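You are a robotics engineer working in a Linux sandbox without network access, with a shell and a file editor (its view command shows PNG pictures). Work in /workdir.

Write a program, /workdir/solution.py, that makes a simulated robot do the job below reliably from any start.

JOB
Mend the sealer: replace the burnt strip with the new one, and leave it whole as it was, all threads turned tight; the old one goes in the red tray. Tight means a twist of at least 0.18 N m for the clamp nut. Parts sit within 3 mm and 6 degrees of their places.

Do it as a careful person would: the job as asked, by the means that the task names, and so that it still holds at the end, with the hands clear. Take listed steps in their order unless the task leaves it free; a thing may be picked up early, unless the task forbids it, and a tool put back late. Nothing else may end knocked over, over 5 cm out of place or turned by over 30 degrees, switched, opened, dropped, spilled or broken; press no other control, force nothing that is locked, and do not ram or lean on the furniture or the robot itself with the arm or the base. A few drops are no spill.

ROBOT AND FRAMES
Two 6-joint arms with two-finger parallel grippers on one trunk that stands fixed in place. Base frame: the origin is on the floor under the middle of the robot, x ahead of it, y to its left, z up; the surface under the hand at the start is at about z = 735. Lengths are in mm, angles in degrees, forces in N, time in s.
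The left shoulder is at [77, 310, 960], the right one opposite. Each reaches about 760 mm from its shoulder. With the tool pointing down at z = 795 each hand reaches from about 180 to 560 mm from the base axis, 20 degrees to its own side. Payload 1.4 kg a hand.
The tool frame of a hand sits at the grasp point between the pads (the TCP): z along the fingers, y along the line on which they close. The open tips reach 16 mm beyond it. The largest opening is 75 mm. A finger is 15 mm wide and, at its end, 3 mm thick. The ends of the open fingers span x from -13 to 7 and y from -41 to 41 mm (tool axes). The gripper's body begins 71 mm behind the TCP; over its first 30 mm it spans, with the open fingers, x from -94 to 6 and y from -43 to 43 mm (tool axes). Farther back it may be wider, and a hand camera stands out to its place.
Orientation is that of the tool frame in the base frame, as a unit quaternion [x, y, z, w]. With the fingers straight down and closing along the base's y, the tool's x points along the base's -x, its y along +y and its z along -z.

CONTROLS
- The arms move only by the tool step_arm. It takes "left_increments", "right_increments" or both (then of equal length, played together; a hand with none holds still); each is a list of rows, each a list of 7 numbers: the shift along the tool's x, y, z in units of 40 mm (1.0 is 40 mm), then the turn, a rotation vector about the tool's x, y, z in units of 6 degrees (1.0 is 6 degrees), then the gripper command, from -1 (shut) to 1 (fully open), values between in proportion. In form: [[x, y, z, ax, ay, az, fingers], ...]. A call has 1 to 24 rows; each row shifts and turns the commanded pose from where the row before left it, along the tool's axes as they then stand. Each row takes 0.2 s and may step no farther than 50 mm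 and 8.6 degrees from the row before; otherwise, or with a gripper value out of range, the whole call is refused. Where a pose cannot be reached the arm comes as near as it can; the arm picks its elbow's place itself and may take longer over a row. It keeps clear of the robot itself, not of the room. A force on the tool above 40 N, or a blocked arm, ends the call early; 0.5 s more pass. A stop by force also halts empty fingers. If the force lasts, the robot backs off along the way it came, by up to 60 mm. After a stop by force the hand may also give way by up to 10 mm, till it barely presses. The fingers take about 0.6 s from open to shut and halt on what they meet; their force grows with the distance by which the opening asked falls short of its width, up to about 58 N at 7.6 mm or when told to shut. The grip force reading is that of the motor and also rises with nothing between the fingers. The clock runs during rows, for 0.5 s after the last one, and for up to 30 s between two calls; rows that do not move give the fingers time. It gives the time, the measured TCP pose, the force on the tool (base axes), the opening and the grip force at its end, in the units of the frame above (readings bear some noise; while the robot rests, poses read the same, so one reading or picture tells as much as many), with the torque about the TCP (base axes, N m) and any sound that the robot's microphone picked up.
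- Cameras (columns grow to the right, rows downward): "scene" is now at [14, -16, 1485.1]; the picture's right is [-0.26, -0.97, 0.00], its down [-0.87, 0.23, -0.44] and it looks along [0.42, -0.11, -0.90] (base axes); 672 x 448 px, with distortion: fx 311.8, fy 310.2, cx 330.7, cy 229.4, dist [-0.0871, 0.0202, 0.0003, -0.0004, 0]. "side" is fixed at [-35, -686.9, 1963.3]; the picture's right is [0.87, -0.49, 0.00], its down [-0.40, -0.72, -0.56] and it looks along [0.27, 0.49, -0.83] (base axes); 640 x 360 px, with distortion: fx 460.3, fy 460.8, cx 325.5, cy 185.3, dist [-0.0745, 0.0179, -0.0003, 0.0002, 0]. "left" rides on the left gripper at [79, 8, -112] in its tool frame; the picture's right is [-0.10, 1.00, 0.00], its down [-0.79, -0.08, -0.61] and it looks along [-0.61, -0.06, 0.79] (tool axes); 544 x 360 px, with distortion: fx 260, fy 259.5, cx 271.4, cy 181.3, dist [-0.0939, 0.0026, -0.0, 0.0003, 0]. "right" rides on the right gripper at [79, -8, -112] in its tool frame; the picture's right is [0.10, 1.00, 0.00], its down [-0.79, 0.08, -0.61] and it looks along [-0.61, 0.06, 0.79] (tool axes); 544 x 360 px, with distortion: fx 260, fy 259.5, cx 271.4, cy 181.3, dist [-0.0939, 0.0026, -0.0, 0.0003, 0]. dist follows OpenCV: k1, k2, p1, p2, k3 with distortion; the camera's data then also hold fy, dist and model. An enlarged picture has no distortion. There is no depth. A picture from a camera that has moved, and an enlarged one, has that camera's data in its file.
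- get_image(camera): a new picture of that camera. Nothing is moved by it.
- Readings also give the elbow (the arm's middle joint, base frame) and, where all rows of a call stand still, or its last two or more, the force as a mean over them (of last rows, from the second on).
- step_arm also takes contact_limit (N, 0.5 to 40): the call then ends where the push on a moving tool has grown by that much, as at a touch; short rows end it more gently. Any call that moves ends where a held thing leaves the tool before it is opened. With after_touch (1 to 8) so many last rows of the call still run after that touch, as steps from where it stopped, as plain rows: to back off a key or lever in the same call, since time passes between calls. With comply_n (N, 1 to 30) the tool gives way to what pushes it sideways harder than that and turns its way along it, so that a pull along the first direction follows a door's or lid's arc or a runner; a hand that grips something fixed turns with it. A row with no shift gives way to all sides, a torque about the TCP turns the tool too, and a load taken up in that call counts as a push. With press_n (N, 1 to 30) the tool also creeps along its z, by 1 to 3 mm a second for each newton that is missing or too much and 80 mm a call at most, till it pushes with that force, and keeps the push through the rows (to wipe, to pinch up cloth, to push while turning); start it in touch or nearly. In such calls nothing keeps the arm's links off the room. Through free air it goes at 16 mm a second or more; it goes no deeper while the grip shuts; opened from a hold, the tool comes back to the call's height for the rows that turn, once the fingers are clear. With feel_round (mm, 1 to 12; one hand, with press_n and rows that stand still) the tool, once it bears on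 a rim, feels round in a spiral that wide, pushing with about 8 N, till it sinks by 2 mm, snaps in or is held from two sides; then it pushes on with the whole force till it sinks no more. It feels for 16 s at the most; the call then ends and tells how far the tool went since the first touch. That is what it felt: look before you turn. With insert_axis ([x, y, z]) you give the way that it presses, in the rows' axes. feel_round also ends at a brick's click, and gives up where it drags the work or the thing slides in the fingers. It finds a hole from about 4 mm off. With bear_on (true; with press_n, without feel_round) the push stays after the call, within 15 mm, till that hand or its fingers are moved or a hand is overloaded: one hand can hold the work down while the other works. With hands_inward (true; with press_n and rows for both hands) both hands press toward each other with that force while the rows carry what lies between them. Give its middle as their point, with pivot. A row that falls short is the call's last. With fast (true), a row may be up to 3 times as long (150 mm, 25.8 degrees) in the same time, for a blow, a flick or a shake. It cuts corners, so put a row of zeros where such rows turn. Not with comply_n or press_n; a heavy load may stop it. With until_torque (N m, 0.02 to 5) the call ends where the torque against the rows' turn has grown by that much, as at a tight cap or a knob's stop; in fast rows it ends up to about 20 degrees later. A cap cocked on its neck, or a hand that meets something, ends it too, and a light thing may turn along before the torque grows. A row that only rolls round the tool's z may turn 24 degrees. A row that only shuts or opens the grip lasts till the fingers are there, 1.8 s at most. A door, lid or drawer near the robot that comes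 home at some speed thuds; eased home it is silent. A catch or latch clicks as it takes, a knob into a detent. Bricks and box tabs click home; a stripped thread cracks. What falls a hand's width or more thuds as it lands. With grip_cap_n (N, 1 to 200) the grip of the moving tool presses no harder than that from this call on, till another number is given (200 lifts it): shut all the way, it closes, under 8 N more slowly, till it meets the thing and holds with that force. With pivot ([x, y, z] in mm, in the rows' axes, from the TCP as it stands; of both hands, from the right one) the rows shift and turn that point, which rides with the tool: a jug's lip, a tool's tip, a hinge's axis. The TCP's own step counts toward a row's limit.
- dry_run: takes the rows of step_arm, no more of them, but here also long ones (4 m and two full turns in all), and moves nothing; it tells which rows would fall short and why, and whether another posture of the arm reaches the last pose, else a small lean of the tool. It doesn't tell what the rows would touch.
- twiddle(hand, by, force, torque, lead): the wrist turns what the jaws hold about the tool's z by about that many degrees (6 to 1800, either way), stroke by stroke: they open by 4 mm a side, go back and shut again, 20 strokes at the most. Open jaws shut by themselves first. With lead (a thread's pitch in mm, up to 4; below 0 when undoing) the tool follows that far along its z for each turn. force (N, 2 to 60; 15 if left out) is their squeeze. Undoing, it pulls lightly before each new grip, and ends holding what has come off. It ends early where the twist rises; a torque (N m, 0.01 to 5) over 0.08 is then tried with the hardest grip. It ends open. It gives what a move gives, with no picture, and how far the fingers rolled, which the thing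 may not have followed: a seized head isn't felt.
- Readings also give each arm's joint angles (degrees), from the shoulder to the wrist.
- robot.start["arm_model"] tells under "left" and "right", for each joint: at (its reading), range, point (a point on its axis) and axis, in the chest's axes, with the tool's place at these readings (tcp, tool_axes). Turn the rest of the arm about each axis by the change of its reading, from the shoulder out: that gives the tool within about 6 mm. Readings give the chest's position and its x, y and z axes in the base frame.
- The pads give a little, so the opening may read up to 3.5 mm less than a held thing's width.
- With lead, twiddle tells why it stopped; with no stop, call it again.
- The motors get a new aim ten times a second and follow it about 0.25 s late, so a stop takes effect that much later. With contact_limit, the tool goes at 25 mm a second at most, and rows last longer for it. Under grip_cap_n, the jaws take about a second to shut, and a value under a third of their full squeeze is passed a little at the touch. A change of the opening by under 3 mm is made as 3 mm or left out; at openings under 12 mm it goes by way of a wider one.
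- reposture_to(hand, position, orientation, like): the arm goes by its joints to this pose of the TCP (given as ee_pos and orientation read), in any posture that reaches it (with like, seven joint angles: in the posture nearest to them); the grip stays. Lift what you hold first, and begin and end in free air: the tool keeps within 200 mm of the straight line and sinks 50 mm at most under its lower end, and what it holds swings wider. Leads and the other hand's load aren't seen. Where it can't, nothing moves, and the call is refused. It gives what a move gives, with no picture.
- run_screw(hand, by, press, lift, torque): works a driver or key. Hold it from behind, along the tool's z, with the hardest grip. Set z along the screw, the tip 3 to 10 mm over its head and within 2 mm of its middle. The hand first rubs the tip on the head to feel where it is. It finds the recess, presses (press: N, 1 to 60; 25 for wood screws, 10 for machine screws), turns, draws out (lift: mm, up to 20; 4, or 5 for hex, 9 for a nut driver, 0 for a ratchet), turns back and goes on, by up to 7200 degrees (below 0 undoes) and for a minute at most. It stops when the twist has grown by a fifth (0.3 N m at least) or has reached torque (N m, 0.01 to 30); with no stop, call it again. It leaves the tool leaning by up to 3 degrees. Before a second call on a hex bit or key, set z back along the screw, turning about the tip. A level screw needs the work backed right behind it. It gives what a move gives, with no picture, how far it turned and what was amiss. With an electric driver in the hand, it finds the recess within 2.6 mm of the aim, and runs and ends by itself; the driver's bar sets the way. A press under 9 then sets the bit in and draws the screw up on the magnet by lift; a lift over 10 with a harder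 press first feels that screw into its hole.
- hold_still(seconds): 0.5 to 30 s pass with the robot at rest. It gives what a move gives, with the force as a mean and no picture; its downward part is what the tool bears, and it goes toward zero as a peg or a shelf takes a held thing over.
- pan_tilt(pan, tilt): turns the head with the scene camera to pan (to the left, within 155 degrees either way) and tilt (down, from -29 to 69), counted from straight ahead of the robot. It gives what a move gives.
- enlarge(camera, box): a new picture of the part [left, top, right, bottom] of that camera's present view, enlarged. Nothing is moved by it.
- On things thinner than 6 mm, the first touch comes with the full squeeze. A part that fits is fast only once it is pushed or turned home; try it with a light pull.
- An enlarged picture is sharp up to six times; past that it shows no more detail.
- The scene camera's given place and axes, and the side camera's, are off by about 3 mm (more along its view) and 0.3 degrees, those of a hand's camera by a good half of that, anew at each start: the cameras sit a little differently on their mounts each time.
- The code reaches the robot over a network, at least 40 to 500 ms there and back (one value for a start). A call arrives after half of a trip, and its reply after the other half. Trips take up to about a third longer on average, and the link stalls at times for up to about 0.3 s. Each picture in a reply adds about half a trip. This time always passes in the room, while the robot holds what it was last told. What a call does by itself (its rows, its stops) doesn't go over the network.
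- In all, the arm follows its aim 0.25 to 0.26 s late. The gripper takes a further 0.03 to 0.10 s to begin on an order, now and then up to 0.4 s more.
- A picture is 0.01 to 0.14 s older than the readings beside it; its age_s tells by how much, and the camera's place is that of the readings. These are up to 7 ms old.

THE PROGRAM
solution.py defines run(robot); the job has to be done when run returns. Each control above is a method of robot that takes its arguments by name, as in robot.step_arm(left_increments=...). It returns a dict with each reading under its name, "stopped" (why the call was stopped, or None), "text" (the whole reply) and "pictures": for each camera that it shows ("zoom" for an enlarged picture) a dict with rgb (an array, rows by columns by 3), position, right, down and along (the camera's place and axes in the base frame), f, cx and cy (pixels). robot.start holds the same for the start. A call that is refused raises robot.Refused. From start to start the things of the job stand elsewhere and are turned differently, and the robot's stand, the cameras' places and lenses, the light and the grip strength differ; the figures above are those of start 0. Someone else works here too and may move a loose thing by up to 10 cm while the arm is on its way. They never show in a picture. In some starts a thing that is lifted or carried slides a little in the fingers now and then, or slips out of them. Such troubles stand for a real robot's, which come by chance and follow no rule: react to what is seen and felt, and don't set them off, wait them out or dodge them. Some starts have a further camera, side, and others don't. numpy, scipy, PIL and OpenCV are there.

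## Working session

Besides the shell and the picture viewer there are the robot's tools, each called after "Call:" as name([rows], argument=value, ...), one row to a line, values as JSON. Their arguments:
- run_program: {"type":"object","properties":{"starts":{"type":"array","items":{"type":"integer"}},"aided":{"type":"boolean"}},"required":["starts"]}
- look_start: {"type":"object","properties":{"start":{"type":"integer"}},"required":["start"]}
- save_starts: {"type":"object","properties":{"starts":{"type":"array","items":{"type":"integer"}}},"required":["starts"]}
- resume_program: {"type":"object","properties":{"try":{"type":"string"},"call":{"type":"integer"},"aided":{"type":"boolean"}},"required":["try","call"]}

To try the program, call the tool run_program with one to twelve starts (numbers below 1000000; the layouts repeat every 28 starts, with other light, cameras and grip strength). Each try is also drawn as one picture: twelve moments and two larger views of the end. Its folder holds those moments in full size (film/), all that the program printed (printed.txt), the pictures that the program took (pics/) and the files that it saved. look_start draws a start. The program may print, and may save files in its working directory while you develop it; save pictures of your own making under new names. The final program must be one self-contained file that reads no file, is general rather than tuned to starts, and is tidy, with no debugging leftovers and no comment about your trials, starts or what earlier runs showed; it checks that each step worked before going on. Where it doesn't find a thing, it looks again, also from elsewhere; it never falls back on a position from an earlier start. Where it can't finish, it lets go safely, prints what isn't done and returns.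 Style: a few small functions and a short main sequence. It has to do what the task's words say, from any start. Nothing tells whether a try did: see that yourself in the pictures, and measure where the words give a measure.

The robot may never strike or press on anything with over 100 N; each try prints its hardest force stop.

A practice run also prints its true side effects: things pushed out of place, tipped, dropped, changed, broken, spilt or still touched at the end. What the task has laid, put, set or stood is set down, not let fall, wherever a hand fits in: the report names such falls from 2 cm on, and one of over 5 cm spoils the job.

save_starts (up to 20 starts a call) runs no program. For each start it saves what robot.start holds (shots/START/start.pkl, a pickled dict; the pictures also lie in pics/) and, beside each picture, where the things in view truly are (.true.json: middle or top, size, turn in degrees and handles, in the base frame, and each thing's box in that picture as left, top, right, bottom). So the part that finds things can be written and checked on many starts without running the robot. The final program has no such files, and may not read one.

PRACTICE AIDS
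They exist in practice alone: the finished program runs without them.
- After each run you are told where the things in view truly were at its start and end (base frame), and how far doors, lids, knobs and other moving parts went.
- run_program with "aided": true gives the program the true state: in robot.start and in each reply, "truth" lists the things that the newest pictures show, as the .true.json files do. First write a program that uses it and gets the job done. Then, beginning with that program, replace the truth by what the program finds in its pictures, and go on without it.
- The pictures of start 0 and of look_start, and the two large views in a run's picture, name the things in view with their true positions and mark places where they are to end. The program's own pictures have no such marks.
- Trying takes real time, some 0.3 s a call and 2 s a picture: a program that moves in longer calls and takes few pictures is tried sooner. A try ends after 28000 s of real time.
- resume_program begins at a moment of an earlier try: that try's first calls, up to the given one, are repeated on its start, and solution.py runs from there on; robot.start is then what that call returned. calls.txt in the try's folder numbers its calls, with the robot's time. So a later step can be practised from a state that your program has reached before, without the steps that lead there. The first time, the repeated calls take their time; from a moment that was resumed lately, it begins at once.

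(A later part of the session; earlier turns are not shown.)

```bash
cd /workdir && cat src/head.py src/geom.py src/dev.py src/vision.py
```

```text
"""Replaces the sealer's burnt strip.

The nuts, collars and cover are taken off and parked on the mat, the strips are exchanged, and all
is put back and tightened. Things are found by fitting their outlines to the pictures. The arms'
readings are too rough for the pins and studs, so each hand keeps correcting them by the sealer.
"""
import itertools

import cv2
import numpy as np
from numpy.linalg import inv, norm
from scipy.ndimage import gaussian_filter1d
from scipy.spatial.transform import Rotation


class Mishap(Exception):
    """A step went other than planned; it may be tried again."""


class Failed(Exception):
    """A step can't be done."""


class OutOfView(Exception):
    """An outline lies outside the picture."""


# ---------------------------------------------------------------- poses (4 x 4; mm and degrees)

def unit(v):
    return v / (norm(v, axis=-1, keepdims=True) + 1e-12)


def pose(position=(0, 0, 0), axes=np.eye(3)):
    T = np.eye(4)
    T[:3, :3], T[:3, 3] = axes, position
    return T


def twist(x):
    return pose(x[:3], cv2.Rodrigues(np.radians(np.array(x[3:6], float)))[0])


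def untwist(T):
    return np.r_[T[:3, 3], np.degrees(Rotation.from_matrix(T[:3, :3]).as_rotvec())]


def at(x=0, y=0, z=0, yaw=0):
    return twist([x, y, z, 0, 0, yaw])


def tilt(roll=0, pitch=0):
    return twist([0, 0, 0, 0, pitch, 0]) @ twist([0, 0, 0, roll, 0, 0])


def apply(T, points):
    return np.asarray(points) @ T[:3, :3].T + T[:3, 3]


def nudge(T, x):
    """T shifted and turned about its own origin, in the outer frame's axes."""
    return pose(T[:3, 3] + x[:3], twist(x)[:3, :3] @ T[:3, :3])


def gap(A, B):
    """The nudge that takes B to A."""
    return np.r_[A[:3, 3] - B[:3, 3], untwist(A @ inv(B))[3:]]


def raised(T, height):
    return pose((0, 0, height)) @ T


def yaw_of(T):
    return np.degrees(np.arctan2(T[1, 0], T[0, 0]))


def roll_of(T):
    """By how many degrees a thing lies turned about its x axis; a small slant is not counted."""
    roll = round(np.degrees(np.arctan2(T[2, 1], T[2, 2])))
    square = 90 * round(roll / 90)
    return square if abs(roll - square) < 9 else roll


def upright(T):
    return at(*T[:3, 3], yaw_of(T))


def line(start, end, pace=25):
    """Poses from start to end, at most pace mm and 7.5 degrees apart."""
    a, b = untwist(start), untwist(end)
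    count = int(max(norm((b - a)[:3]) / pace, norm((b - a)[3:]) / 7.5)) + 1
    return [twist(x) for x in np.linspace(a, b, count + 1)]


def spread(*deviations):
    return np.diag(np.square(deviations, dtype=float))


def outside(points, low, high):
    """How far each point lies outside a box."""
    return np.maximum(np.subtract(low, points), np.subtract(points, high)).max(-1)

import pickle, json, os, time
np.set_printoptions(precision=2, suppress=True, linewidth=200)
LOG = open('log.txt', 'w'); REC = open('fits.pkl', 'wb'); DRAW = False; FITS = []
class Proxy:
    n = 0; last = {}; truth = []; pic = None; bench = None
    def __init__(s, robot): s.robot = robot; s.start = robot.start; s.Refused = robot.Refused; Proxy.last = robot.start; Proxy.start0 = {k: {c: dict(p, rgb=None) for c, p in v.items()} if k == 'pictures' else v for k, v in robot.start.items()}; Proxy.truth = robot.start.get('truth', [])
    def __getattr__(s, name):
        def call(**kw):
            r = getattr(s.robot, name)(**kw); Proxy.n += 1
            if 'clock' in r: Proxy.last = r
            if r.get('pictures') and 'truth' in r: Proxy.truth = r['truth']
            if any(w in r['text'] for w in ('thud', 'click', 'crack', 'sound')): log('SOUND', [l for l in r['text'].split('\n') if any(w in l for w in ('thud', 'click', 'crack', 'sound'))])
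            return r
        return call
def log(*a): print('[%d %.0f]' % (Proxy.n, Proxy.last.get('clock', 0)), *a, file=LOG, flush=True)
def true_S():
    S = Proxy.bench and Proxy.bench.sealer
    return None if S is None else at(round((S[0, 3] + 5) / 50) * 50 - 5, round(S[1, 3] / 50) * 50, 804)
def truly(part, seen):
    """seen - true, in the sealer's frame"""
    S = true_S(); key = part.name.split()[-1] if 'strip' not in part.name else part.name
    ts = [t for t in Proxy.truth if 'centre' in t and t['name'].endswith(key)]
    if not ts or S is None: return ''
    seen = S @ inv(Proxy.bench.sealer) @ seen; c = apply(seen, [0, 0, part.size[2] / 2])
    t = min(ts, key=lambda t: norm(t['centre'] - c))
    return 'ERR %s yaw %.1f TRUE %s yaw %s tilt %s' % (c - t['centre'], 0 if part.round else (yaw_of(seen) - t['yaw'] + 90) % 180 - 90, t['centre'] - S[:3, 3] - [0, 0, part.size[2] / 2], t['yaw'], t['tilt'])
def save(tag, bench):
    arms = [dict({k: v for k, v in vars(a).items() if k not in ('robot', 'wide', 'part')}, part=a.part and a.part.name) for a in bench.arms]
    parts = {n: {k: v for k, v in vars(p).items() if k in ('pose', 'seated', 'upset', 'grip', 'slant')} for n, p in bench.parts.items()}
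    pickle.dump((Proxy.n, bench.sealer, arms, parts, Proxy.start0), open('ck_%d.pkl' % Proxy.n, 'wb')); log('CHECKPOINT', tag, 'call', Proxy.n)
def restore(path, robot):
    n, S, arms, parts, start = pickle.load(open(path, 'rb')); Proxy.n = n; Proxy.start0 = start
    robot.start = dict(start, **robot.start); robot.start['pictures'] = {c: dict(p, rgb=np.zeros((360, 544, 3), np.uint8)) for c, p in start['pictures'].items()}; bench = Proxy.bench = Bench(robot); bench.sealer = S
    for a, d in zip(bench.arms, arms): vars(a).update(d); a.part = a.part and bench.parts[a.part]
    if 'rests' in parts:
        T = parts.pop('rests')['pose']; bench.parts['left rest'].pose, bench.parts['right rest'].pose = T @ at(50), T @ at(-50)
    for n, d in parts.items(): vars(bench.parts[n]).update(d)
    return bench
def log_view(arm, picture, view, around): view.n = Proxy.n; view.side = arm.side if arm else 'scene'; view.held = bool(arm and arm.part); view.hand = arm and arm.hand(); view.opening = arm and arm.opening
DOTS = [None, None]
def log_dots(*a): DOTS[0] = a
def log_try(k, count, share, weakest, good):
    if DOTS[1] is None or good or (not DOTS[1][-1] and count > DOTS[1][1].sum()): DOTS[1] = (*DOTS[0], weakest, k, good)
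def log_fit(view, guess, shape, doubt, pivot, placed, good):
    if DOTS[1] is None: log('   FIT', shape.__name__, 'out of view'); return
    pixels, matched, seen, x, weakest, k, _ = DOTS[1]; DOTS[1] = None; result = placed(x); log_fit2(view, pixels, matched, seen, weakest, guess, shape, doubt, pivot, result, good)
def log_fit2(view, pixels, matched, seen, weakest, guess, shape, doubt, pivot, result, good):
    n = getattr(view, 'n', Proxy.n)
    if not good or weakest < .25: log('   FIT', shape.__name__, 'good' if good else 'BAD', matched.sum(), seen.sum(), round(weakest, 2))
    if REC:
        pickle.dump(dict(n=n, side=getattr(view, 'side', 'scene'), jpg=cv2.imencode('.jpg', view.rgb.astype(np.uint8), [1, 95, cv2.IMWRITE_JPEG_SAMPLING_FACTOR, cv2.IMWRITE_JPEG_SAMPLING_FACTOR_444])[1], free=cv2.imencode('.png', view.free.astype(np.uint8))[1], picture={k: v for k, v in view.picture.items() if k != 'rgb'}, camera=view.camera, hand=getattr(view, 'hand', None), held=getattr(view, 'held', False), opening=getattr(view, 'opening', 0),
            guess=guess, shape=shape.__name__, doubt=doubt, pivot=pivot, result=result, good=good, score=(matched.sum(), seen.sum(), weakest), truth=Proxy.truth, S=Proxy.bench and Proxy.bench.sealer, trueS=true_S(), dots=(pixels.astype(np.float32), matched, seen)), REC); REC.flush()
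    if DRAW: FITS.append(drawn(view.rgb, view.free, pixels, matched, seen)); del FITS[:-24]
def drawn(rgb, free, pixels, matched, seen):
    im = cv2.resize(np.clip(255 * (rgb[..., ::-1] / 255.) ** .7 * (.7 + .3 * free[..., None]), 0, 255).astype(np.uint8), None, fx=2, fy=2, interpolation=cv2.INTER_CUBIC)
    for u, m, s in zip(pixels, matched, seen):
        cv2.circle(im, tuple(int((a + .5) * 32 - 8) for a in u), 28, (0, 255, 0) if m else (0, 0, 255) if s else (255, 255, 0), -1, cv2.LINE_AA, 4)
    return im

# ---------------------------------------------------------------- pictures

MAT_TINT = np.array([-.12, -.22])  # log(red / green) and log(blue / green) of the green mat
TONES = {  # how much a tint belongs to one of the sealer's plain colours, from 0 to 1
    'blue': lambda r, b, light: np.clip((b - r - .15) / .5, 0, 1),
    'red': lambda r, b, light: np.clip((r - .3) / .4, 0, 1),
    'green': lambda r, b, light: np.clip([(.25 - r) / .4, (.15 - b) / .2, (5.5 - light) / .3], 0, 1).prod(0)}
UNSURE = ['green', 'faint']  # kinds of edge that count where they show, but may well not show


def sample(image, pixels):
    return cv2.remap(image, pixels.astype(np.float32), None, cv2.INTER_LINEAR)


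class View:
    """A picture with its camera's lens and pose, and a mask of where it shows the room."""

    def __init__(self, picture, camera=None):
        axes = np.transpose([picture['right'], picture['down'], picture['along']])
        stated = pose(picture['position'], Rotation.from_matrix(axes).as_matrix())
        self.camera = stated if camera is None else camera
        self.focal = np.array([picture['f'], picture.get('fy', picture['f'])])
        self.centre = np.array([picture['cx'], picture['cy']])
        self.lens = np.array(picture.get('dist', [0] * 5), float)
        self.rgb = picture['rgb'].astype(np.float32)
        self.picture = picture  # dev
        r, g, b = cv2.split(np.log(cv2.GaussianBlur(self.rgb, (0, 0), .7) + 8))
        self.tint = np.dstack([r - g, b - g, (r + g + b) / 3])
        self.free = np.zeros(r.shape, np.float32)
        self.free[1:-1, 1:-1] = 1

    def project(self, points):
        seen = apply(inv(self.camera), points)
        xy = seen[..., :2] / np.maximum(seen[..., 2:], 1e-3)
        k1, k2, p1, p2, _ = self.lens
        r2 = np.minimum((xy * xy).sum(-1, keepdims=True), 2.6)
        xy = np.clip(xy, -9, 9)
        bent = xy * (1 + k1 * r2 + k2 * r2 * r2) + 2 * xy[..., :1] * xy[..., 1:] * [p1, p2]
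        return self.centre + self.focal * (bent + (r2 + 2 * xy * xy) * [p2, p1])

    def mask(self, corners):
        outline = cv2.convexHull(self.project(corners).astype(np.int32))
        cv2.fillConvexPoly(self.free, outline, 0)
        cv2.polylines(self.free, [outline], True, 0, int(self.focal[0] / 45))

    def likeness(self, colour):
        """How much each pixel has a colour, which is given relative to the mat's."""
        green = norm(self.tint[..., :2] - MAT_TINT, axis=2) < .12
        mat = np.median(self.tint[green], 0) if green.sum() > 200 else np.r_[MAT_TINT, 4.4]
        red, blue, light = cv2.split((self.tint - mat).astype(np.float32))
        (r, b), leeway, (darkest, lightest) = colour
        off = np.maximum(darkest - light, 0) + np.maximum(light - lightest, 0)
        return np.exp(-((red - r) ** 2 + (blue - b) ** 2) / (2 * leeway ** 2) - off ** 2 / .06)


def enlarged(robot, camera, pixels, wide, zoom):
    """An enlarged picture that holds some pixels of a camera's wide view."""
    size = np.array(wide.free.shape[::-1])
    low, high = np.clip(pixels.min(0) - 15, 0, size), np.clip(pixels.max(0) + 15, 0, size)
    half = np.maximum(high - low, size / zoom) / 2
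    middle = np.clip((low + high) / 2, half, size - half)
    box = [int(v) for v in (*(middle - half), *(middle + half))]
    return robot.enlarge(camera=camera, box=box)['pictures']['zoom']


def search(view, colour, size, frame, level, span, usable):
    """Finds an upright patch of a colour and size, within span of a frame's origin.

    usable(points) weighs the places, from 0 to 1. Returns the best pose and its score."""
    step, (length, width, height) = 2, size
    x, y = np.meshgrid(*(np.arange(-half, half + 1, step) for half in span), indexing='ij')
    points = apply(frame, np.dstack([x, y, np.full(x.shape, level + .75 * height)]))
    pixels = view.project(points)
    free = sample(view.free, pixels)
    match = sample(view.likeness(colour), pixels) * free + .3 * (1 - free)
    weight = usable(points)
    reach = int(length / 2 + 16) // step * step
    u, v = np.meshgrid(*[np.arange(-reach, reach + 1, step)] * 2, indexing='ij')
    best = -1, None
    for yaw in range(0, 180, 2) if length > width else [0]:
        along, across = apply(at(yaw=-yaw), np.dstack([u, v, u * 0])).transpose(2, 0, 1)[:2]
        outside = (np.maximum(abs(along) - length / 2, abs(across) - width / 2) if length > width
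                   else np.hypot(u, v) - width / 2)
        inner, rim = outside < 0, (outside > 3) & (outside < 14)
        kernel = (inner / inner.sum() - rim / rim.sum()).astype(np.float32)
        score = cv2.filter2D(match, -1, kernel, borderType=cv2.BORDER_CONSTANT) * weight
        i = np.unravel_index(score.argmax(), score.shape)
        if score[i] > best[0]:
            best = score[i], frame @ at(x[i], y[i], level, yaw)
    return best[1], best[0]


# An edge set is an array [points, outward normals, tangents] x count x 3, in a thing's frame.

def box_edges(eye, low, high, spacing, radius=0, creases=False):
    """The outline of a box with rounded edges, as seen from eye."""
    low, high, axes, edges = np.add(low, radius), np.subtract(high, radius), np.eye(3), []
    for a, sb, sc in itertools.product(range(3), (-1, 1), (-1, 1)):
        b, c = (a + 1) % 3, (a + 2) % 3
        corner = axes[b] * (high if sb > 0 else low) + axes[c] * (high if sc > 0 else low)
        faces = int(sb * (eye - corner)[b] > 0) + int(sc * (eye - corner)[c] > 0)
        if faces == 1 or faces == 2 and creases:
            normal = unit(np.cross(axes[a], eye - corner))
            normal *= 1 if normal @ (sb * axes[b] + sc * axes[c]) > 0 else -1
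            stops = np.linspace(low[a], high[a], int((high - low)[a] / spacing) + 2)[1:-1]
            edges += [(corner + radius * normal + s * axes[a], normal, axes[a]) for s in stops]
    return np.reshape(edges, (-1, 3, 3)).transpose(1, 0, 2)


def flat_edges(low, high, z, spacing):
    """The outline of a level rectangle."""
    above = np.r_[np.add(low, high) / 2, z + 1e4]
    return box_edges(above, (*low, z), (*high, z), spacing)


def ring_edges(centre, radius, count):
    angle = np.linspace(0, 2 * np.pi, count, endpoint=False)
    normal = np.c_[np.cos(angle), np.sin(angle), 0 * angle]
    return np.array([centre + radius * normal, normal, np.cross([0, 0, 1], normal)])


def hidden(eye, points, low, high):
    """Whether a box stands between the eye and each point."""
    ray = points - eye + 1e-6
    a, b = (np.array(low) - eye) / ray, (np.array(high) - eye) / ray
    enter, leave = np.minimum(a, b).max(-1), np.maximum(a, b).min(-1)
    return (enter < leave) & (enter < 1) & (leave > 0)


def trace(view, place, shape, pivot):
    """A shape's edge points in the picture, their normals, and how a nudge about pivot moves them."""
    sets = shape(apply(inv(place), view.camera[:3, 3]))
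    points, normals, tangents = np.concatenate([edges for _, edges in sets], 1) @ place[:3, :3].T
    tones = np.concatenate([[tone] * edges.shape[1] for tone, edges in sets])
    points += place[:3, 3]
    pixels = view.project(points)
    shift = lambda step: view.project(points + step) - pixels
    across = unit(shift(tangents * .1))[:, ::-1] * [1, -1]
    across *= np.where((shift(normals * .1) * across).sum(1) < 0, -1, 1)[:, None]
    slope = np.stack([(shift(axis * .01) * across).sum(1) * 100 for axis in np.eye(3)], 1)
    J = np.c_[slope, np.radians(np.cross(points - pivot, slope))]
    near = (pixels > -30).all(1) & (pixels < np.add(view.free.shape[::-1], 30)).all(1)
    if near.sum() < 10:
        raise OutOfView
    return pixels[near], across[near], J[near], tones[near]


def contrast(view, pixels, across, tones, reach):
    """How strong an edge lies at each offset from each point, and where that can be seen."""
    probes = pixels[:, None] + across[:, None] * np.arange(-reach - 3, reach + 4)[:, None]
    step = lambda rows: cv2.filter2D(rows, -1, np.array([[1, 1, 1, 0, -1, -1, -1]]) / 3)[:, 3:-3]
    tint = sample(view.tint, probes)
    strength = np.tanh(norm(step(tint), axis=2) / .25)
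    for tone, shade in TONES.items():
        if tone in tones:
            strength[tones == tone] = np.maximum(step(shade(*cv2.split(tint))), 0)[tones == tone]
    free = cv2.erode(sample(view.free, probes), np.ones((1, 7)))[:, 3:-3] > .99
    return strength * free, free


def crossing(view, pixels, across):
    """Moves rough edge points to where the colour is halfway between the two sides."""
    offsets = np.arange(-3, 3.1, .5)
    for _ in range(2):
        colours = sample(view.rgb, pixels[:, None] + across[:, None] * offsets[:, None])
        inner, outer = colours[:, :2].mean(1, keepdims=True), colours[:, -2:].mean(1, keepdims=True)
        share = ((colours - outer) * (inner - outer)).sum(2) / (((inner - outer) ** 2).sum(2) + 1)
        pixels = pixels + across * (np.clip(share, 0, 1).mean(1, keepdims=True) - .5) * 6.5
    return pixels


def fit_roughly(view, outline, x, doubt, random):
    """Improves a nudge x of an outline by trying many at random, ever closer round the best."""
    scatter, prior = doubt, inv(doubt)
    for _ in range(2):
        pixels, across, J, tones = outline(x)
        reach = int(np.clip(3.5 * np.percentile(((J @ scatter) * J).sum(1), 80) ** .5, 12, 70))
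        strength, step = contrast(view, pixels, across, tones, reach)[0], np.zeros(6)
        for blur in reach / np.array([5, 6, 8, 12]):
            soft = gaussian_filter1d(strength, blur, axis=1) * blur
            soft[:, [0, -1]] = 0
            tries = random.multivariate_normal(step, scatter, 1500)
            columns = np.clip(np.rint(tries @ J.T).astype(int) + reach, 0, 2 * reach)
            gain = soft[np.arange(len(soft)), columns].sum(1) - (((tries + x) @ prior) * (tries + x)).sum(1) / 2
            best = tries[np.argsort(-gain)[:40]]
            step, scatter = best.mean(0), np.cov(best.T) * 1.5
        x, scatter = x + step, scatter * 4 + doubt * .01
    return x


def fit_finely(view, outline, x, doubt):
    """Refines a nudge by least squares. Returns it, its covariance, and how well the edges agree: in
    how many points, and in what share of all, of those for the worst-told direction, and of the marks."""
    prior = inv(doubt)
    for reach, scale in (8, 3), (5, 1.5), (3, .8), (3, .6):
        pixels, across, J, tones = outline(x)
        strength, free = contrast(view, pixels, across, tones, reach)
        peak, seen = strength.argmax(1) - reach, free.all(1)
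        found = seen & (strength.max(1) > .35) & (abs(peak) < reach)
        offset = ((crossing(view, pixels + across * peak[:, None], across) - pixels) * across).sum(1)
        step = np.zeros(6)
        for _ in range(5):
            weight = found / (1 + ((offset - J @ step) / scale) ** 2)
            information = J.T @ (J * weight[:, None]) + prior
            step = np.linalg.solve(information, J.T @ (weight * offset) - prior @ x)
        x = x + step
    matched = found & (abs(offset - J @ step) < 1.3)
    seen &= matched | ~np.isin(tones, UNSURE)
    shares = np.linalg.solve(J[seen].T @ J[seen] + prior, J[matched].T @ J[matched] + prior)
    share, marks = ((matched[kind].sum() + .1) / (seen[kind].sum() + .1) for kind in (seen, tones == 'mark'))
    log_dots(pixels + across * (J @ step)[:, None], matched, seen, x)
    return x, inv(information), matched.sum(), share, np.linalg.eigvals(shares).real.min(), marks


def fit(view, guess, shape, doubt, pivot, least=.3, marked=False):
    """Lays a shape's edges on the picture's, starting round a guess with a covariance about pivot.

    Returns the pose, its covariance and a score. There is no pose unless most of the outline agrees,
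    at least a given share of the evidence for each single direction, and if asked its marks."""
    placed = lambda x: pose(pivot) @ twist(x) @ pose(-pivot) @ guess
    outline = lambda x: trace(view, placed(x), shape, pivot)
    random, best, most, quality = np.random.default_rng(0), (None, None, 0), 45, 0
    for k in range(12):
        try:
            x = random.multivariate_normal(np.zeros(6), doubt * bool(k))
            x = fit_roughly(view, outline, x, doubt, random)
            x, blur, count, share, weakest, marks = fit_finely(view, outline, x, doubt)
        except OutOfView:
            continue
        log_try(k, count, share, weakest, count > most and share > .55 and weakest > least and marks >= .4 * marked)
        if count > most and share > .55 and weakest > least and marks >= .4 * marked:
            best, most, quality = (placed(x), blur, count * share), count, min(share, weakest + .45)
        if quality > .85 - .03 * k:
            break
    log_fit(view, guess, shape, doubt, pivot, placed, best[0] is not None)
    return best
```

```bash
cd /workdir && cat src/things.py src/arm.py
```

```text
# ---------------------------------------------------------------- the things

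# The sealer's frame lies on its top, midway between the studs, with y along them and x toward
# the lid. A part's frame lies in the middle of its underside, with x along its length.
TABLE, MAT = -69, -58                   # the heights of their tops
TRAY_FLOOR, TRAY_HOLLOW = 4, ((-115, -38), (115, 38))
MAT_LOW, MAT_HIGH = (-210.8, -417.2), (110.6, 417.2)
STUD, STUD_TOP, PIN, PIN_TOP = 120, 27, 85, 9
BODY = (-29.8, -150, -53.5), (69.9, 150, 0)
LID = (55.6, -109.4, 40.8), (71.9, 109.4, 69.7)
PAD = (52.2, -97.7, 48.5), (55.6, 97.7, 62.1)
KNOB = (-42, -92, -44), (-29, -64, -14)
LEGS = [((56, y - 14, 1), (73, y + 14, 40)) for y in (-70, 70)]
STUDS = [((-3, y - 3, 0), (3, y + 3, STUD_TOP)) for y in (-STUD, STUD)]
CLAMPS = [((-15, y - 17, 1), (15, y + 17, 32)) for y in (-STUD, STUD)]
LEAFLET = (128, -220, -70), (330, 220, 200)
OBSTACLES = [BODY, LID, PAD, KNOB, LEAFLET, *LEGS, *STUDS]
LEAN = 20  # degrees by which the tool leans toward its camera, which keeps the gripper off the lid
SLANTS = [tilt(), tilt(pitch=LEAN), tilt(20), tilt(-20)]  # of a hand: as usual, without lean, or to a side
# Colours: tint relative to the mat's, its leeway, and the range of relative brightness.
BLUE = (-.28, .5), .16, (-1, 1)
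PALE = (.19, .1), .09, (.3, 3)
BLACK = (.18, .14), .1, (-3, -.3)
BROWN = (.31, .05), .1, (-1.5, .2)
TAN = (.41, -.29), .1, (-.3, 3)
RED = (1.1, .05), .3, (-1.5, 1)


def sealer_shape(eye):
    sets = [('blue', box_edges(eye, *BODY, 6, 5.4), [LID, PAD]),
            ('blue', box_edges(eye, *LID, 8, 3.2), [BODY, PAD]),
            ('red', box_edges(eye, *PAD, 5, .5), [BODY] + [LID] * int(eye[0] > 56)),
            ('green', flat_edges(MAT_LOW, MAT_HIGH, MAT - .7, 14), [BODY, LID, PAD])]
    blocked = lambda points, boxes: np.any(
        [hidden(eye, points, np.subtract(low, 1), np.add(high, 1)) for low, high in boxes], 0)
    return [(tone, edges[:, ~blocked(edges[0], boxes + LEGS + CLAMPS + [KNOB])])
            for tone, edges, boxes in sets]


def disc_edges(eye, radius, bottom, top, near):
    """The outline of a disc, with the kind of edge that its hole and its near side make."""
    foot, rim = (ring_edges([0, 0, z], radius, 80) for z in (bottom, top))
    facing = (unit(eye - foot[0]) * foot[1]).sum(1)
    return [('any', rim[:, facing < -.1]), ('faint', rim[:, facing > .1]), (near, foot[:, facing > .1]),
            (near, ring_edges([0, 0, top], 3.25, 24))]


def collar_shape(eye):
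    return disc_edges(eye, 12.87, 0, 11, 'faint')


def nut_shape(eye):
    return disc_edges(eye, 13.1, 5, 15, 'any')


def strip_shape(eye):
    """Its marks tell which way up it lies: the top has a stripe and holes, the underside only holes."""
    end, facing = np.sign(eye[0]), unit(eye[1:] - [0, 5])[1]
    sets = [('any', box_edges(eye, (-96, -7, 0), (96, 7, 10), 2.5, .3, creases=True))]
    if abs(facing) > .3:
        sets.append(('mark', ring_edges([end * PIN, 0, 10 * (facing > 0)], 3, 20)))
    if facing > .3:
        sets.append(('mark', flat_edges((-80, -2), (80, 2), 10, 3.9)))
    return [(tone, edges[:, edges[0, :, 0] * end > -79]) for tone, edges in sets]


def cover_shape(eye):
    end = np.sign(eye[0])
    top = box_edges(eye, (-101.7, -12.4, 11.35), (101.7, 12.4, 14), 3, .3)
    tab = flat_edges((end * 119 - 17, -12.4), (end * 119 + 17, 12.4), 4, 2.5)
    return [('any', edges) for edges in (top[:, top[0, :, 0] * end > -90], tab[:, abs(tab[0, :, 0]) > 104],
                                         ring_edges([end * STUD, 0, 4], 4.1, 20))]


def tray_shape(eye):
    edges = box_edges(eye, (-120, -42.5, 0), (120, 42.5, 26), 3, 3)
    return [('red', edges[:, (abs(edges[0, :, :2]) < (108, 30)).any(1)])]


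class Part:
    """A loose thing: its looks, its seat on the sealer, its grips, and where it was last seen."""

    def __init__(self, name, size, colour=None, shape=None, seat=None, grips=(None,), hole=0, park=None, patch=None):
        self.name, self.size, self.colour, self.shape, self.patch = name, size, colour, shape, patch or size
        self.seat, self.grips, self.grip, self.hole = seat, grips, grips[0], hole
        self.park = park  # the x, y and yaw near which it is best laid on the mat
        self.round, self.threaded = size[0] == size[1], shape is nut_shape
        self.pose, self.seated, self.upset, self.slant = None, False, False, SLANTS[0]
        length, width, height = size
        self.gape, self.low, self.high = width + 16, (-length / 2, -width / 2, 0), (length / 2, width / 2, height)
        self.points = np.array(list(itertools.product(
            np.linspace(-length / 2, length / 2, length // 12 + 1), (-width / 2, width / 2), (0, height))))

    def turned(self, place):
        """The same place under each yaw at which the part looks alike."""
        if self.round:
            return [at(*place[:3, 3], yaw) for yaw in sorted(range(-105, 106, 15), key=abs)]
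        return [place, place @ at(yaw=180)]

    def fits(self, view, guess, doubt):
        """Fits its outline to a picture, each way up in turn if it is a strip that was upset."""
        length = np.r_[0, 0, 0, guess[:3, 0]]
        for roll in np.arange(0, 360, 22.5) if self.upset and self.shape is strip_shape else [0]:
            leeway = np.outer(length, length) * (60 if roll % 90 else 0)
            yield fit(view, self.tipped(guess, roll - roll_of(guess)), self.shape, doubt + leeway, guess[:3, 3],
                      marked=self.upset)

    def tipped(self, place, angle):
        """A place turned about the part's length, with the lowest edge as high as before."""
        middle = at(z=self.size[2] / 2)
        other = place @ middle @ tilt(angle) @ inv(middle)
        return raised(other, apply(place, self.points)[:, 2].min() - apply(other, self.points)[:, 2].min())

    def hand(self, place, height=0, back=0):
        """The pose of a hand that grips it at a place, or above and back from there. It follows a clear slope."""
        slope = 5 * round(np.degrees(np.arcsin(-place[2, 0])) / 5) * (not self.round)
        return upright(place @ self.grip) @ at(-back, 0, height) @ tilt(pitch=slope) @ self.slant

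    def held(self, place):
        """Its pose in the frame of a hand that has gripped it at a place."""
        return inv(self.slant) @ tilt(roll_of(place)) @ inv(self.grip)

    def holes(self, place):
        return apply(place, np.outer((-1, 1), (self.hole, 0, 0)))

    def distance(self, points):
        local = apply(inv(self.pose), points)
        hollow = -outside(local[:, :2], *TRAY_HOLLOW) if self.name == 'tray' else -99
        return np.maximum(outside(local, self.low, self.high), hollow)


def make_parts():
    # Long parts are best held toward the camera's end, so that this end shows beside the fingers.
    strip = strip_shape, at(yaw=90), [at(x, 0, 4.5) for x in (-30, -55, 0, -80, 30)], PIN
    cover = cover_shape, at(yaw=90), [at(x, 0, 5) for x in (-70, -35, 0, 35)], STUD
    parts = [Part('new strip', (192, 14, 10), PALE, *strip, park=(0, -280, 90)),
             Part('burnt strip', (192, 14, 10), BROWN, *strip, park=(-160, 0, 90)),
             Part('cover', (272, 25, 14), TAN, *cover, park=(-120, 60, 90), patch=(203, 25, 18)),
             Part('tray', (240, 85, 26), RED, tray_shape)]
    for side, sign in ('left', 1), ('right', -1):
        y, park = sign * STUD, (0, sign * 200, 0)
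        parts += [Part(side + ' collar', (26, 26, 11), PALE, collar_shape, at(0, y, 4), [at(z=4.5)], park=park),
                  Part(side + ' nut', (26, 26, 15), BLACK, nut_shape, at(0, y, 15), [at(z=6)], park=park),
                  Part(side + ' rest', (18, 32, 8))]
    return {part.name: part for part in parts}

# ---------------------------------------------------------------- arms

# The hand frame sits between the fingertips, with z up while the tool leans.
HAND = twist([0, 0, 16, 0, LEAN, 0]) @ pose(axes=np.diag([-1., 1, -1]))
CAMERA = {'left': inv(HAND) @ twist([79.01, 7.76, -111.57, -28.45, -31.39, 91.78]),
          'right': inv(HAND) @ twist([78.84, -7.73, -112.47, -30.57, -27.74, 81.08])}
JOINTS = [0, 1, 3, 4, 5, 6]
FRICTION = np.array([.3, .55, .4, .2, .15, .2])  # degrees by which a moving joint trails
SOFTNESS = np.array([1, 1, 1, 2, 8, 8])          # how readily each joint gives way to a load
EMPTY = 5                                        # mm of opening under which the fingers hold nothing
SLACK = .145                                     # degrees of play, each way, in the first joint


def block(first, last, count):
    """Points in the hand frame on a tapered block between two rectangles (xs, ys, z) of the tool's."""
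    ends = [[(x, y, z) for x in np.linspace(*xs, 5) for y in ys] for xs, ys, z in (first, last)]
    return apply(inv(HAND), np.linspace(*ends, count).reshape(-1, 3))


PEDESTAL, SHOULDER = ((-300, -460, 0), (170, 460, 835)), (77, 310, 960)  # the robot's own body
FINGER = block(((-6, 6.5), (0, 3.5), 16), ((-95, 7), (0, 24), -56), 12)
PALM = block(((-95, 7), (-50, 0, 50), -60), ((-95, 7), (-50, 0, 50), -110), 3)
WRIST = block(((-88, 0), (-44, 44), -150), ((-88, 0), (-44, 44), -250), 3)
BRACKET = block(((7, 105), (-30, 30), -85), ((7, 105), (-30, 30), -130), 2)


def fingers(opening):
    return [(FINGER + [0, opening / 2, 0]) * [1, side, 1] for side in (-1, 1)]


def gripper(opening):
    return np.vstack([*fingers(opening), PALM, WRIST, BRACKET])


class Arm:
    """An arm, with a running estimate of how its true pose differs from its readings."""

    def __init__(self, robot, side):
        self.robot, self.side = robot, side
        self.sign = 1 if side == 'left' else -1
        self.home = at(300, self.sign * 480, 980)
        model = robot.start['arm_model'][side]
        self.zero, self.points, self.axes, self.range = (
            np.array(model[key], float)[JOINTS] for key in ('at', 'point', 'axis', 'range'))
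        self.range[2, 0] = 20
        self.chest = pose(robot.start['chest position'], np.transpose(robot.start['chest axes']))
        self.end = pose(model['tcp'], np.transpose(model['tool_axes'])) @ HAND
        self.forget()
        self.motor, self.slack = 0, 0
        self.read(robot.start)
        self.slack = 0
        self.command, self.gape = self.reading, self.opening
        self.wide = View(robot.start['pictures'][side])
        self.part, self.hold = None, None  # what the fingers hold, and its pose in the hand frame

    def forget(self):
        # Joint offsets, sag under gravity, a fixed shift, and play that changes with each move.
        self.error, self.oriented = np.zeros(19), False
        self.doubt = spread(*[2] * 5, 3, .5, .5, 1, 1, *[6] * 3, *[1] * 3, *[.2] * 3)

    def read(self, reply):
        mine = lambda key: np.array(reply[f'{self.side}_{key}'], float)
        stated = pose(mine('ee_pos'), Rotation.from_quat(mine('orientation')).as_matrix()) @ HAND
        self.joints, self.opening = mine('joint angles')[JOINTS], float(mine('opening'))
        self.force, self.moment = mine('force'), mine('moment')
        T, J, _ = self.chain(self.joints)
        self.swing(self.joints[0] + np.linalg.solve(J, gap(stated, T))[0] - self.motor)
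        self.reading = nudge(stated, J[:, 0] * self.slack)

    def swing(self, angle):
        self.motor, self.slack = self.motor + angle, np.clip(self.slack - angle, -SLACK, SLACK)

    def chain(self, joints):
        """The hand's pose, its Jacobian, and the effect of each error term on it."""
        T, points, axes = self.chest, [], []
        for point, axis, angle in zip(self.points, self.axes, joints - self.zero):
            points.append(apply(T, point))
            axes.append(T[:3, :3] @ axis)
            T = T @ twist(np.r_[point, axis * angle]) @ pose(-point)
        T, points, axes = T @ self.end, np.array(points), np.array(axes)
        J = np.c_[np.radians(np.cross(axes, T[:3, 3] - points)), axes].T
        lever = (np.cross(apply(T, [-12, 0, 150]) - points, [0, 0, -.01]) * axes).sum(1)
        return T, J, np.c_[J, (J * lever)[:, 1:5], np.eye(6)[:, :3], np.eye(6)]

    def hand(self):
        return nudge(self.reading, self.chain(self.joints)[2] @ self.error)

    def resting(self):
        return norm(gap(self.hand(), self.home)) < 25

    def hand_doubt(self):
        A = self.chain(self.joints)[2]
        return A @ self.doubt @ A.T

    def solve(self, goal, joints=None):
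        """Joint angles for a hand pose, and how far they stay from their limits."""
        if joints is None:
            bearing = np.degrees(np.arctan2(goal[1, 3] - self.sign * 300, goal[0, 3] - 60))
            joints = np.r_[-self.sign * bearing, 30, 90, 55, 90, self.sign * (yaw_of(goal) - bearing)]
        for _ in range(12):
            T, J, A = self.chain(joints)
            miss = gap(goal, nudge(T, A @ self.error))
            joints = joints + np.clip(np.linalg.solve(J.T @ J + 1e-3 * np.eye(6), J.T @ miss), -15, 15)
            if abs(miss).max() < .3:
                return joints, min((joints - self.range[:, 0]).min(), (self.range[:, 1] - joints).min())
        return joints, -90

    def margin(self, path):
        """How far the joints stay from their limits along a path."""
        joints, margins = self.joints, []
        for goal in path:
            joints, margin = self.solve(goal, joints)
            margins.append(margin)
        return min(margins)

    def drawn_in(self, goal, reach):
        """A pose drawn level toward the shoulder, if it lies farther out than reach."""
        out = (goal[:3, 3] - np.multiply(SHOULDER, [1, self.sign, 1])) * [1, 1, 0]
        return pose(-unit(out) * max(0, norm(out) - reach)) @ goal

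    def play(self, commands, fast=False, **options):
        """Sends commanded hand poses as rows. Returns why the arm stopped, if it did."""
        rows, before = [], self.reading
        shift, turn = (90, 16) if fast else (28, 8.4)
        for command in commands:
            start, step = self.command, gap(command, self.command)
            parts = int(max(norm(step[:3]) / shift, norm(step[3:]) / turn)) + 1
            for k in range(1, parts + 1):
                last, self.command = self.command, nudge(start, step * k / parts)
                row = untwist(HAND @ inv(last) @ self.command @ inv(HAND)) / [40, 40, 40, 6, 6, 6]
                rows.append([*row.tolist(), min(1, self.gape / 37.5 - 1)])
        if fast:
            options['fast'] = True
        for i in range(0, len(rows), 24):
            reply = self.robot.step_arm(**{self.side + '_increments': rows[i:i + 24]}, **options)
            stopped = reply['stopped'] or ('out of reach' in reply['text'] and 'out of reach')
            if stopped:
                log('STOP', stopped, [line for line in reply['text'].split('\n') if not line.startswith(('left_', 'right_', 'chest', 'head'))])
                break
        self.read(reply)
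        if stopped:
            self.command = self.reading
        moved = min(1, norm(gap(self.reading, before)) / 15)
        self.doubt[13:, 13:] += moved * spread(.5, .5, .4, .1, .1, .1)
        return stopped

    def follow(self, goals, free=True, push=0, **options):
        """Moves through true hand poses, leading each joint by its friction.

        With push, it bears down as if to sink by so many mm, without being thrust aside."""
        joints, commands = self.solve(self.hand(), self.joints)[0], []
        for k, goal in enumerate(goals, 1):
            last, joints = joints, self.solve(goal, joints)[0]
            _, J, A = self.chain(joints)
            if k < len(goals) and free:
                self.swing(joints[0] - last[0])
            yielding = J[2] * SOFTNESS / (J[2] ** 2 @ SOFTNESS)
            lead = J @ (FRICTION * np.clip((joints - last) / .15, -1, 1) - push * yielding)
            commands.append(nudge(goal, lead - A @ self.error))
        before = self.reading
        stopped = self.play(commands, **options)
        if free and not stopped:
            # The robot doesn't tell its commanded pose; in free air the readings show where it is.
            lag = np.linalg.solve(J, gap(self.command, self.reading))
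            moving = (abs(np.linalg.solve(J, gap(self.reading, before))) > .2) & (abs(joints - last) > .1)
            due = np.where(moving, FRICTION * np.sign(joints - last), np.clip(lag, -FRICTION, FRICTION))
            if norm((J @ (due - lag))[:3]) < 7 or len(goals) > 4:
                self.command = nudge(self.command, J @ (due - lag) * .5)
        return stopped

    def go(self, goal, pace=25, **options):
        return self.follow(line(self.hand(), goal, pace)[1:], **options)

    def miss(self, goal):
        """How far the fingertips, or the holes of the part in them, are from where a goal puts them."""
        points = self.part.holes(self.hold) if self.part else np.zeros((1, 3))
        return norm((apply(goal, points) - apply(self.hand(), points)) * [1, 1, .4], axis=1).max()

    def settle(self, goal, tolerance=1., tries=6):
        for _ in range(tries):
            if self.miss(goal) < tolerance:
                break
            self.go(goal, pace=8)
        log('   settle', _, gap(goal, self.hand()))

    def squeeze(self, force):
        self.gape = 0
        self.play([self.command], grip_cap_n=force)
        log('   squeeze', self.opening)

    def open(self, gape):
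        self.gape, self.part = gape, None
        self.play([self.command])

    def relax(self):
        self.play([self.reading])

    def view(self, around=None, masked=True):
        """A picture from the hand's camera; with around, enlarged on those points."""
        hand = self.hand()
        camera = hand @ CAMERA[self.side]
        if around is None:
            picture = self.robot.get_image(camera=self.side)['pictures'][self.side]
        else:
            pixels = self.wide.project(apply(self.wide.camera @ inv(camera), around))
            picture = enlarged(self.robot, self.side, pixels, self.wide, 2.2)
        view = View(picture, camera)
        log_view(self, picture, view, around)
        near = fingers(self.opening) + ([apply(self.hold, self.part.points)] if self.part else [])
        for points in [PALM] + near * masked:
            view.mask(apply(hand, points))
        return view

    def calibrate(self, sealer):
        """Looks at the sealer to learn where the hand truly is. Tells whether it was seen."""
        self.wide, hand, A = self.view(), self.hand(), self.chain(self.joints)[2]
        for leeway in 2.5, 12:
            seen, blur, _ = fit(self.wide, sealer, sealer_shape, self.hand_doubt() * leeway, hand[:3, 3], .1)
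            if seen is not None:
                miss = gap(sealer @ inv(seen) @ hand, hand)
                log('   look', miss, 'tip', gap(sealer @ inv(seen) @ hand, sealer)[:3], 'sd', np.diag(blur)[:3] ** .5)
                gain = self.doubt @ A.T @ inv(self.hand_doubt() + blur)
                self.error, self.doubt = self.error + gain @ miss, self.doubt - gain @ A @ self.doubt
                self.wide.camera, self.oriented = self.hand() @ CAMERA[self.side], True
                return True
        return False

    def watch(self):
        """Makes sure that the fingers still have their part, and measures how it sits in them."""
        part = self.part
        if self.opening < EMPTY:
            self.part = None
            raise Mishap(f'the {part.name} slipped out of the fingers')
        view = self.view(apply(self.hand() @ self.hold, part.points), masked=False)
        view.camera = CAMERA[self.side]
        for leeway in 1, 12:
            seen = fit(view, self.hold, part.shape, spread(1.5, 1, 1.5, 1, 1.5, 1) * leeway, np.zeros(3), .2)[0]
            if seen is not None:
                self.hold = seen
                log('   hold', untwist(seen @ part.grip), truly(part, self.hand() @ seen))
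                return
        raise Mishap(f'the {part.name} does not sit well in the fingers')
```

```bash
cd /workdir && cat src/bench.py
```

```text
# ---------------------------------------------------------------- the bench

HOVER = 45                                # how far above a part the hand comes and goes
SEALER_GUESS = at(450, 0, 735 - TABLE)    # only the middle of the region that is searched
LOOKOUTS = [(-70, 130, 130, -35), (-55, 100, 120, -20), (-30, 60, 150, 0), (-90, 170, 160, -50)]


class Bench:
    """What stands where, and how the arms can get at it."""

    def __init__(self, robot):
        self.robot, self.parts, self.sealer = robot, make_parts(), None
        self.arms = [Arm(robot, 'left'), Arm(robot, 'right')]

    def overview(self, aside):
        """A picture from the head camera, whose pose is corrected by where it shows the sealer."""
        known = self.sealer is not None
        x, y = (self.sealer if known else SEALER_GUESS)[:2, 3]
        self.robot.pan_tilt(pan=float(np.degrees(np.arctan2(y, x))) + aside, tilt=58)
        view = View(self.robot.get_image(camera='scene')['pictures']['scene'])
        log_view(None, view.picture, view, None)
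        guess = self.sealer
        if not known:
            body, _ = search(view, BLUE, (300, 100, -MAT), SEALER_GUESS, MAT, (300, 500), lambda points: 1)
            guess = body @ at(yaw=-90) @ at(-20, 0, -MAT)
        seen = fit(view, guess, sealer_shape, spread(10 if known else 35, 10, 4, .5, .5, 3), guess[:3, 3], .1)[0]
        if seen is None:
            return None
        if not known:
            self.sealer = upright(seen)
            for part in self.parts.values():
                if part.seat is not None and part.name != 'new strip':
                    part.pose, part.seated = self.sealer @ part.seat, True
        view.camera = self.sealer @ inv(seen) @ view.camera
        return view

    def views(self):
        """Pictures of the bench: from the head, turned three ways, and then from each hand."""
        for arm in self.arms:
            self.rest(arm)
        for aside in 0, -20, 20:
            wide = self.overview(aside)
            if wide is not None:
                corners = apply(self.sealer, [(x, y, MAT) for x in (-260, 130) for y in (-480, 480)])
                yield View(enlarged(self.robot, 'scene', wide.project(corners), wide, 6), wide.camera)
        if self.sealer is None:
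            raise Failed('the sealer is nowhere to be seen')
        for arm in self.arms:
            self.engage(arm)
            self.travel(arm, self.sealer @ at(-30, arm.sign * 200, 170, arm.sign * -20))
            arm.calibrate(self.sealer)
            yield arm.wide

    def survey(self, part):
        """Looks over the whole bench for a part."""
        for view in self.views():
            for guess in self.sightings(part, view, self.sealer, (280, 500)):
                part.pose, part.seated = guess, False
                log('   surveyed', part.name, gap(guess, self.sealer), truly(part, guess))
                return
        raise Failed(f'the {part.name} is nowhere to be seen')

    def guesses(self, arm, part):
        """Where to look for a part, and how widely: where it was, and where its colour shows nearby."""
        yield part.pose, spread(3, 3, 2, 1, 1, 1.5)
        near = pose(np.r_[part.pose[:2, 3], self.sealer[2, 3]], self.sealer[:3, :3])
        for guess in self.sightings(part, arm.wide, near, (130, 130)):
            yield guess, spread(8, 8, 4, 1.5, 1.5, 3)
        if not part.round:
            yield part.pose, spread(10, 10, 18, 9, 9, 3)

    def locate(self, arm, part):
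        """Fits a part's outline to a close picture, in doubt lying as it did. Tells whether it fits."""
        arm.calibrate(self.sealer)
        for guess, doubt in self.guesses(arm, part):
            view = arm.view(apply(guess, part.points))
            fits = [(score * (1.05 if roll_of(seen) == roll_of(part.pose) else 1), seen)
                    for seen, blur, score in part.fits(view, guess, doubt)
                    if score and np.diag(blur)[:2].max() < 4 and not (part.upset and self.sunken(part, seen))]
            if fits:
                seen = max(fits, key=lambda pair: pair[0])[1]
                part.pose = self.grounded(part, upright(seen), arm.wide.camera[:3, 3]) if part.round else seen
                part.seated = part.seat is not None and self.on_seat(part, part.pose)
                log('   found', part.name, gap(part.pose, self.sealer)[:3], round(yaw_of(seen)), roll_of(seen), round(np.degrees(np.arcsin(seen[2, 0]))), part.seated, truly(part, part.pose))
                return True
        return False

    def sunken(self, part, place):
        """Whether a place would put a part well into the mat or the table."""
        points = apply(inv(self.sealer) @ place, part.points)
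        return (points[:, 2] < np.where(outside(points[:, :2], MAT_LOW, MAT_HIGH) < -5, MAT, TABLE) - 6).any()

    def grounded(self, part, seen, eye):
        """Shifts a disc along the line of sight onto its stud or its ground; its size tells less."""
        ray = unit(seen[:3, 3] + [0, 0, part.size[2] / 2] - eye)
        to_stud = gap(self.sealer @ part.seat, seen)[:2]
        if norm(to_stud) < 5:
            return pose(ray * (to_stud @ ray[:2]) / (ray[:2] @ ray[:2])) @ seen
        drop = min(self.sealer[2, 3] + np.array([TABLE, MAT, 0]) - seen[2, 3], key=abs)
        return pose(ray * drop / ray[2]) @ seen if abs(drop) < 5 else seen

    def inspect(self, arm, part):
        """Finds a part with the hand's camera, or else with the head's."""
        if not self.locate(arm, part):
            self.survey(part)
            raise Mishap(f'the {part.name} was not where it had been')

    def sightings(self, part, view, frame, span):
        """Where a part's colour shows on the mat and on the sealer, the likelier place first."""
        found = [search(view, part.colour, part.patch, frame, level, span,
                        lambda points: self.vacant(points, part, level)) for level in (MAT, 0)]
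        log('   search', part.name, [(gap(guess, self.sealer)[[0, 1, 5]], round(float(score), 2)) for guess, score in found])
        for guess, score in sorted(found, key=lambda pair: -pair[1]):
            if score > .2:
                yaw = 90 if part.pose is None else yaw_of(part.pose)
                yield at(*guess[:3, 3], yaw + (0 if part.round else (yaw_of(guess) - yaw + 90) % 180 - 90))

    def vacant(self, points, part, level):
        """Whether a part could lie at each of some points: on the sealer, or else beside it."""
        local = apply(inv(self.sealer), points)
        free = (outside(local[..., :2], BODY[0][:2], BODY[1][:2]) < 0) == (level == 0)
        for other in self.parts.values():
            if other is not part and other.colour == part.colour and other.pose is not None:
                free &= outside(apply(inv(other.pose), points)[..., :2], other.low[:2], other.high[:2]) > 6
        return free & (local[..., 0] < MAT_HIGH[0]) & (points[..., 0] > PEDESTAL[1][0] + 20)

    def on_seat(self, part, place):
        """Whether a part's holes are over its pins or studs, and all the way down."""
        holes = part.holes(inv(self.sealer @ part.seat) @ place)
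        aside = np.hypot(abs(holes[:, 0]) - part.hole, holes[:, 1]).max()
        return aside < 4.5 and holes[:, 2].max() < (10 if part.threaded else 4.5)

    def in_tray(self, part):
        points = apply(inv(self.parts['tray'].pose) @ part.pose, part.points)
        return outside(points[:, :2], *TRAY_HOLLOW).max() < 2

    def room(self, points, ignored=None):
        """How far the nearest of some points stays from everything but one part."""
        local = apply(inv(self.sealer), points)
        shoulders = norm(abs(points) - SHOULDER, axis=1).min() - 50
        return min([shoulders, outside(points, *PEDESTAL).min()] +
                   [outside(local, *box).min() for box in OBSTACLES] +
                   [part.distance(points).min() for part in self.parts.values()
                    if part is not ignored and part.pose is not None])

    def ease(self, arm, part, place):
        """How comfortably an arm can grip a part at a place; not at all below 0."""
        hand = part.hand(place)
        room = self.room(apply(raised(hand, 6), gripper(part.gape)), part)
        if room < 4:
            return -90
        ease = min(15, 5 * (room - 4), *(arm.solve(raised(hand, z))[1] - 5 for z in (0, HOVER)))
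        return ease * (1 - abs(yaw_of(hand)) / 1000 + arm.sign * hand[1, 3] / 2000)

    def picks(self, part, place):
        """Each arm and way round in which a part can be gripped at a place."""
        return [(arm, way) for arm in self.arms for way in part.turned(place) if self.ease(arm, part, way) > 3]

    def route(self, part, start, goal):
        """The ease, arm, start and goal of the best way to move a part, never end for end."""
        routes, goal = [], part.tipped(goal, roll_of(start))
        for arm in self.arms:
            picks, puts = ([(self.ease(arm, part, place), place) for place in part.turned(end)]
                           for end in (start, goal))
            reach = sum(ease > 0 for ease, _ in picks + puts) / len(picks)
            routes += [((min(a, b) + .1 * max(a, b)) * reach if min(a, b) > 0 else -1, arm, pick, put)
                       for (a, pick), (b, put) in itertools.product(picks, puts)
                       if part.round or abs(yaw_of(pick) - yaw_of(put)) < 110]
        ease, arm, pick, put = max(routes, key=lambda route: route[0], default=(-1, None, start, goal))
        return ease, arm, pick, part.tipped(put, roll_of(pick) - roll_of(put))

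    def free_places(self, part, yaws=range(50, 131, 10)):
        """Places on the mat with room for a part, the handiest first."""
        grid = itertools.product(range(-180, 81, 10), range(-380, 381, 20), [0] if part.round else yaws)
        for x, y, yaw in sorted(grid, key=lambda spot: norm(np.subtract(spot, part.park) * [1, 1, 5])):
            points = apply(at(x, y, MAT, yaw), part.points)
            if (outside(points[:, :2], MAT_LOW, MAT_HIGH).max() < 0 and
                    self.room(apply(self.sealer, points), part) > 28):
                yield self.sealer @ at(x, y, MAT, yaw)

    def plan(self, part, goal):
        """Chooses a grip and a route, and tells whether that ends at the goal.

        It ends at a free place if there is no goal, or if the usual grip doesn't get there in one go."""
        for k, (part.slant, part.grip) in enumerate(itertools.product(SLANTS, part.grips)):
            if not self.picks(part, part.pose):
                continue
            onward = k == 0 and goal is not None
            if onward:
                route = self.route(part, part.pose, goal)
                if route[0] > 0:
                    return *route[1:], True
            for least in 8, 0:
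                for place in self.free_places(part):
                    route = self.route(part, part.pose, place)
                    if route[0] > least and (not onward or self.route(part, place, goal)[0] > least):
                        return *route[1:], goal is None
        raise Failed(f'there is no getting at the {part.name}')

    def paths(self, arm, goal):
        """Paths to a pose, each as low as it may be and drawn closer to the shoulder than the last.

        Each comes with how much it lacks in room and in reach."""
        start, points = arm.hand(), gripper(max(arm.gape, arm.opening))
        if arm.part:
            points = np.vstack([points, apply(arm.hold, arm.part.points)])
        room = lambda way: 99 if self.sealer is None else min(self.room(apply(T, points), arm.part) for T in way[1:])
        for reach in 999, 440, 400, 360, 320:
            for floor in min(start[2, 3], goal[2, 3]) + np.arange(0, 200, 12):
                way = [raised(arm.drawn_in(T, reach), max(0, floor - T[2, 3])) for T in line(start, goal)]
                if room(way) > 15:
                    break
            rise, fall = (line(a, b)[1:] * int(norm(gap(a, b)) > 1) for a, b in ((start, way[0]), (way[-1], goal)))
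            path = [start] + rise + way[0 if rise else 1:] + fall
            yield max(0, 3 - room(path)) + max(0, 3 - arm.margin(path[1:])), path

    def travel(self, arm, goal):
        """Moves a hand to a pose along a path that keeps it and its part clear."""
        paths = []
        for lack, path in self.paths(arm, goal):
            paths.append((lack, path))
            if not lack:
                break
        path = min(paths, key=lambda pair: round(pair[0]))[1]
        if len(paths) > 1: log('   PATHS', [round(lack, 1) for lack, _ in paths])  # dev
        stopped = arm.follow(path[1:])
        if stopped and (stopped != 'out of reach' or arm.miss(goal) > 20):
            reached = np.argmin([norm(gap(T, arm.hand())) for T in path])
            arm.follow(path[reached::-1][:4])
            raise Mishap(f'the {arm.side} arm was stopped on its way: {stopped}')

    def rest(self, arm):
        if not arm.resting():
            self.travel(arm, arm.home)

    def orient(self, arm):
        """Has a hand look at the sealer, if need be from a little higher."""
        if not arm.calibrate(self.sealer):
            arm.go(raised(arm.hand(), 25), pace=10)
            if not arm.calibrate(self.sealer):
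                arm.forget()
                raise Mishap(f'the {arm.side} hand did not see the sealer')

    def engage(self, arm):
        """Takes the other arm out of the way, and lets this one get its bearings."""
        self.rest(self.arms[arm is self.arms[0]])
        for x, y, z, yaw in LOOKOUTS:
            if not arm.oriented:
                self.travel(arm, self.sealer @ at(x, arm.sign * y, z, arm.sign * yaw))
                arm.calibrate(self.sealer)
        if not arm.oriented:
            raise Mishap(f'the {arm.side} hand did not see the sealer')
```

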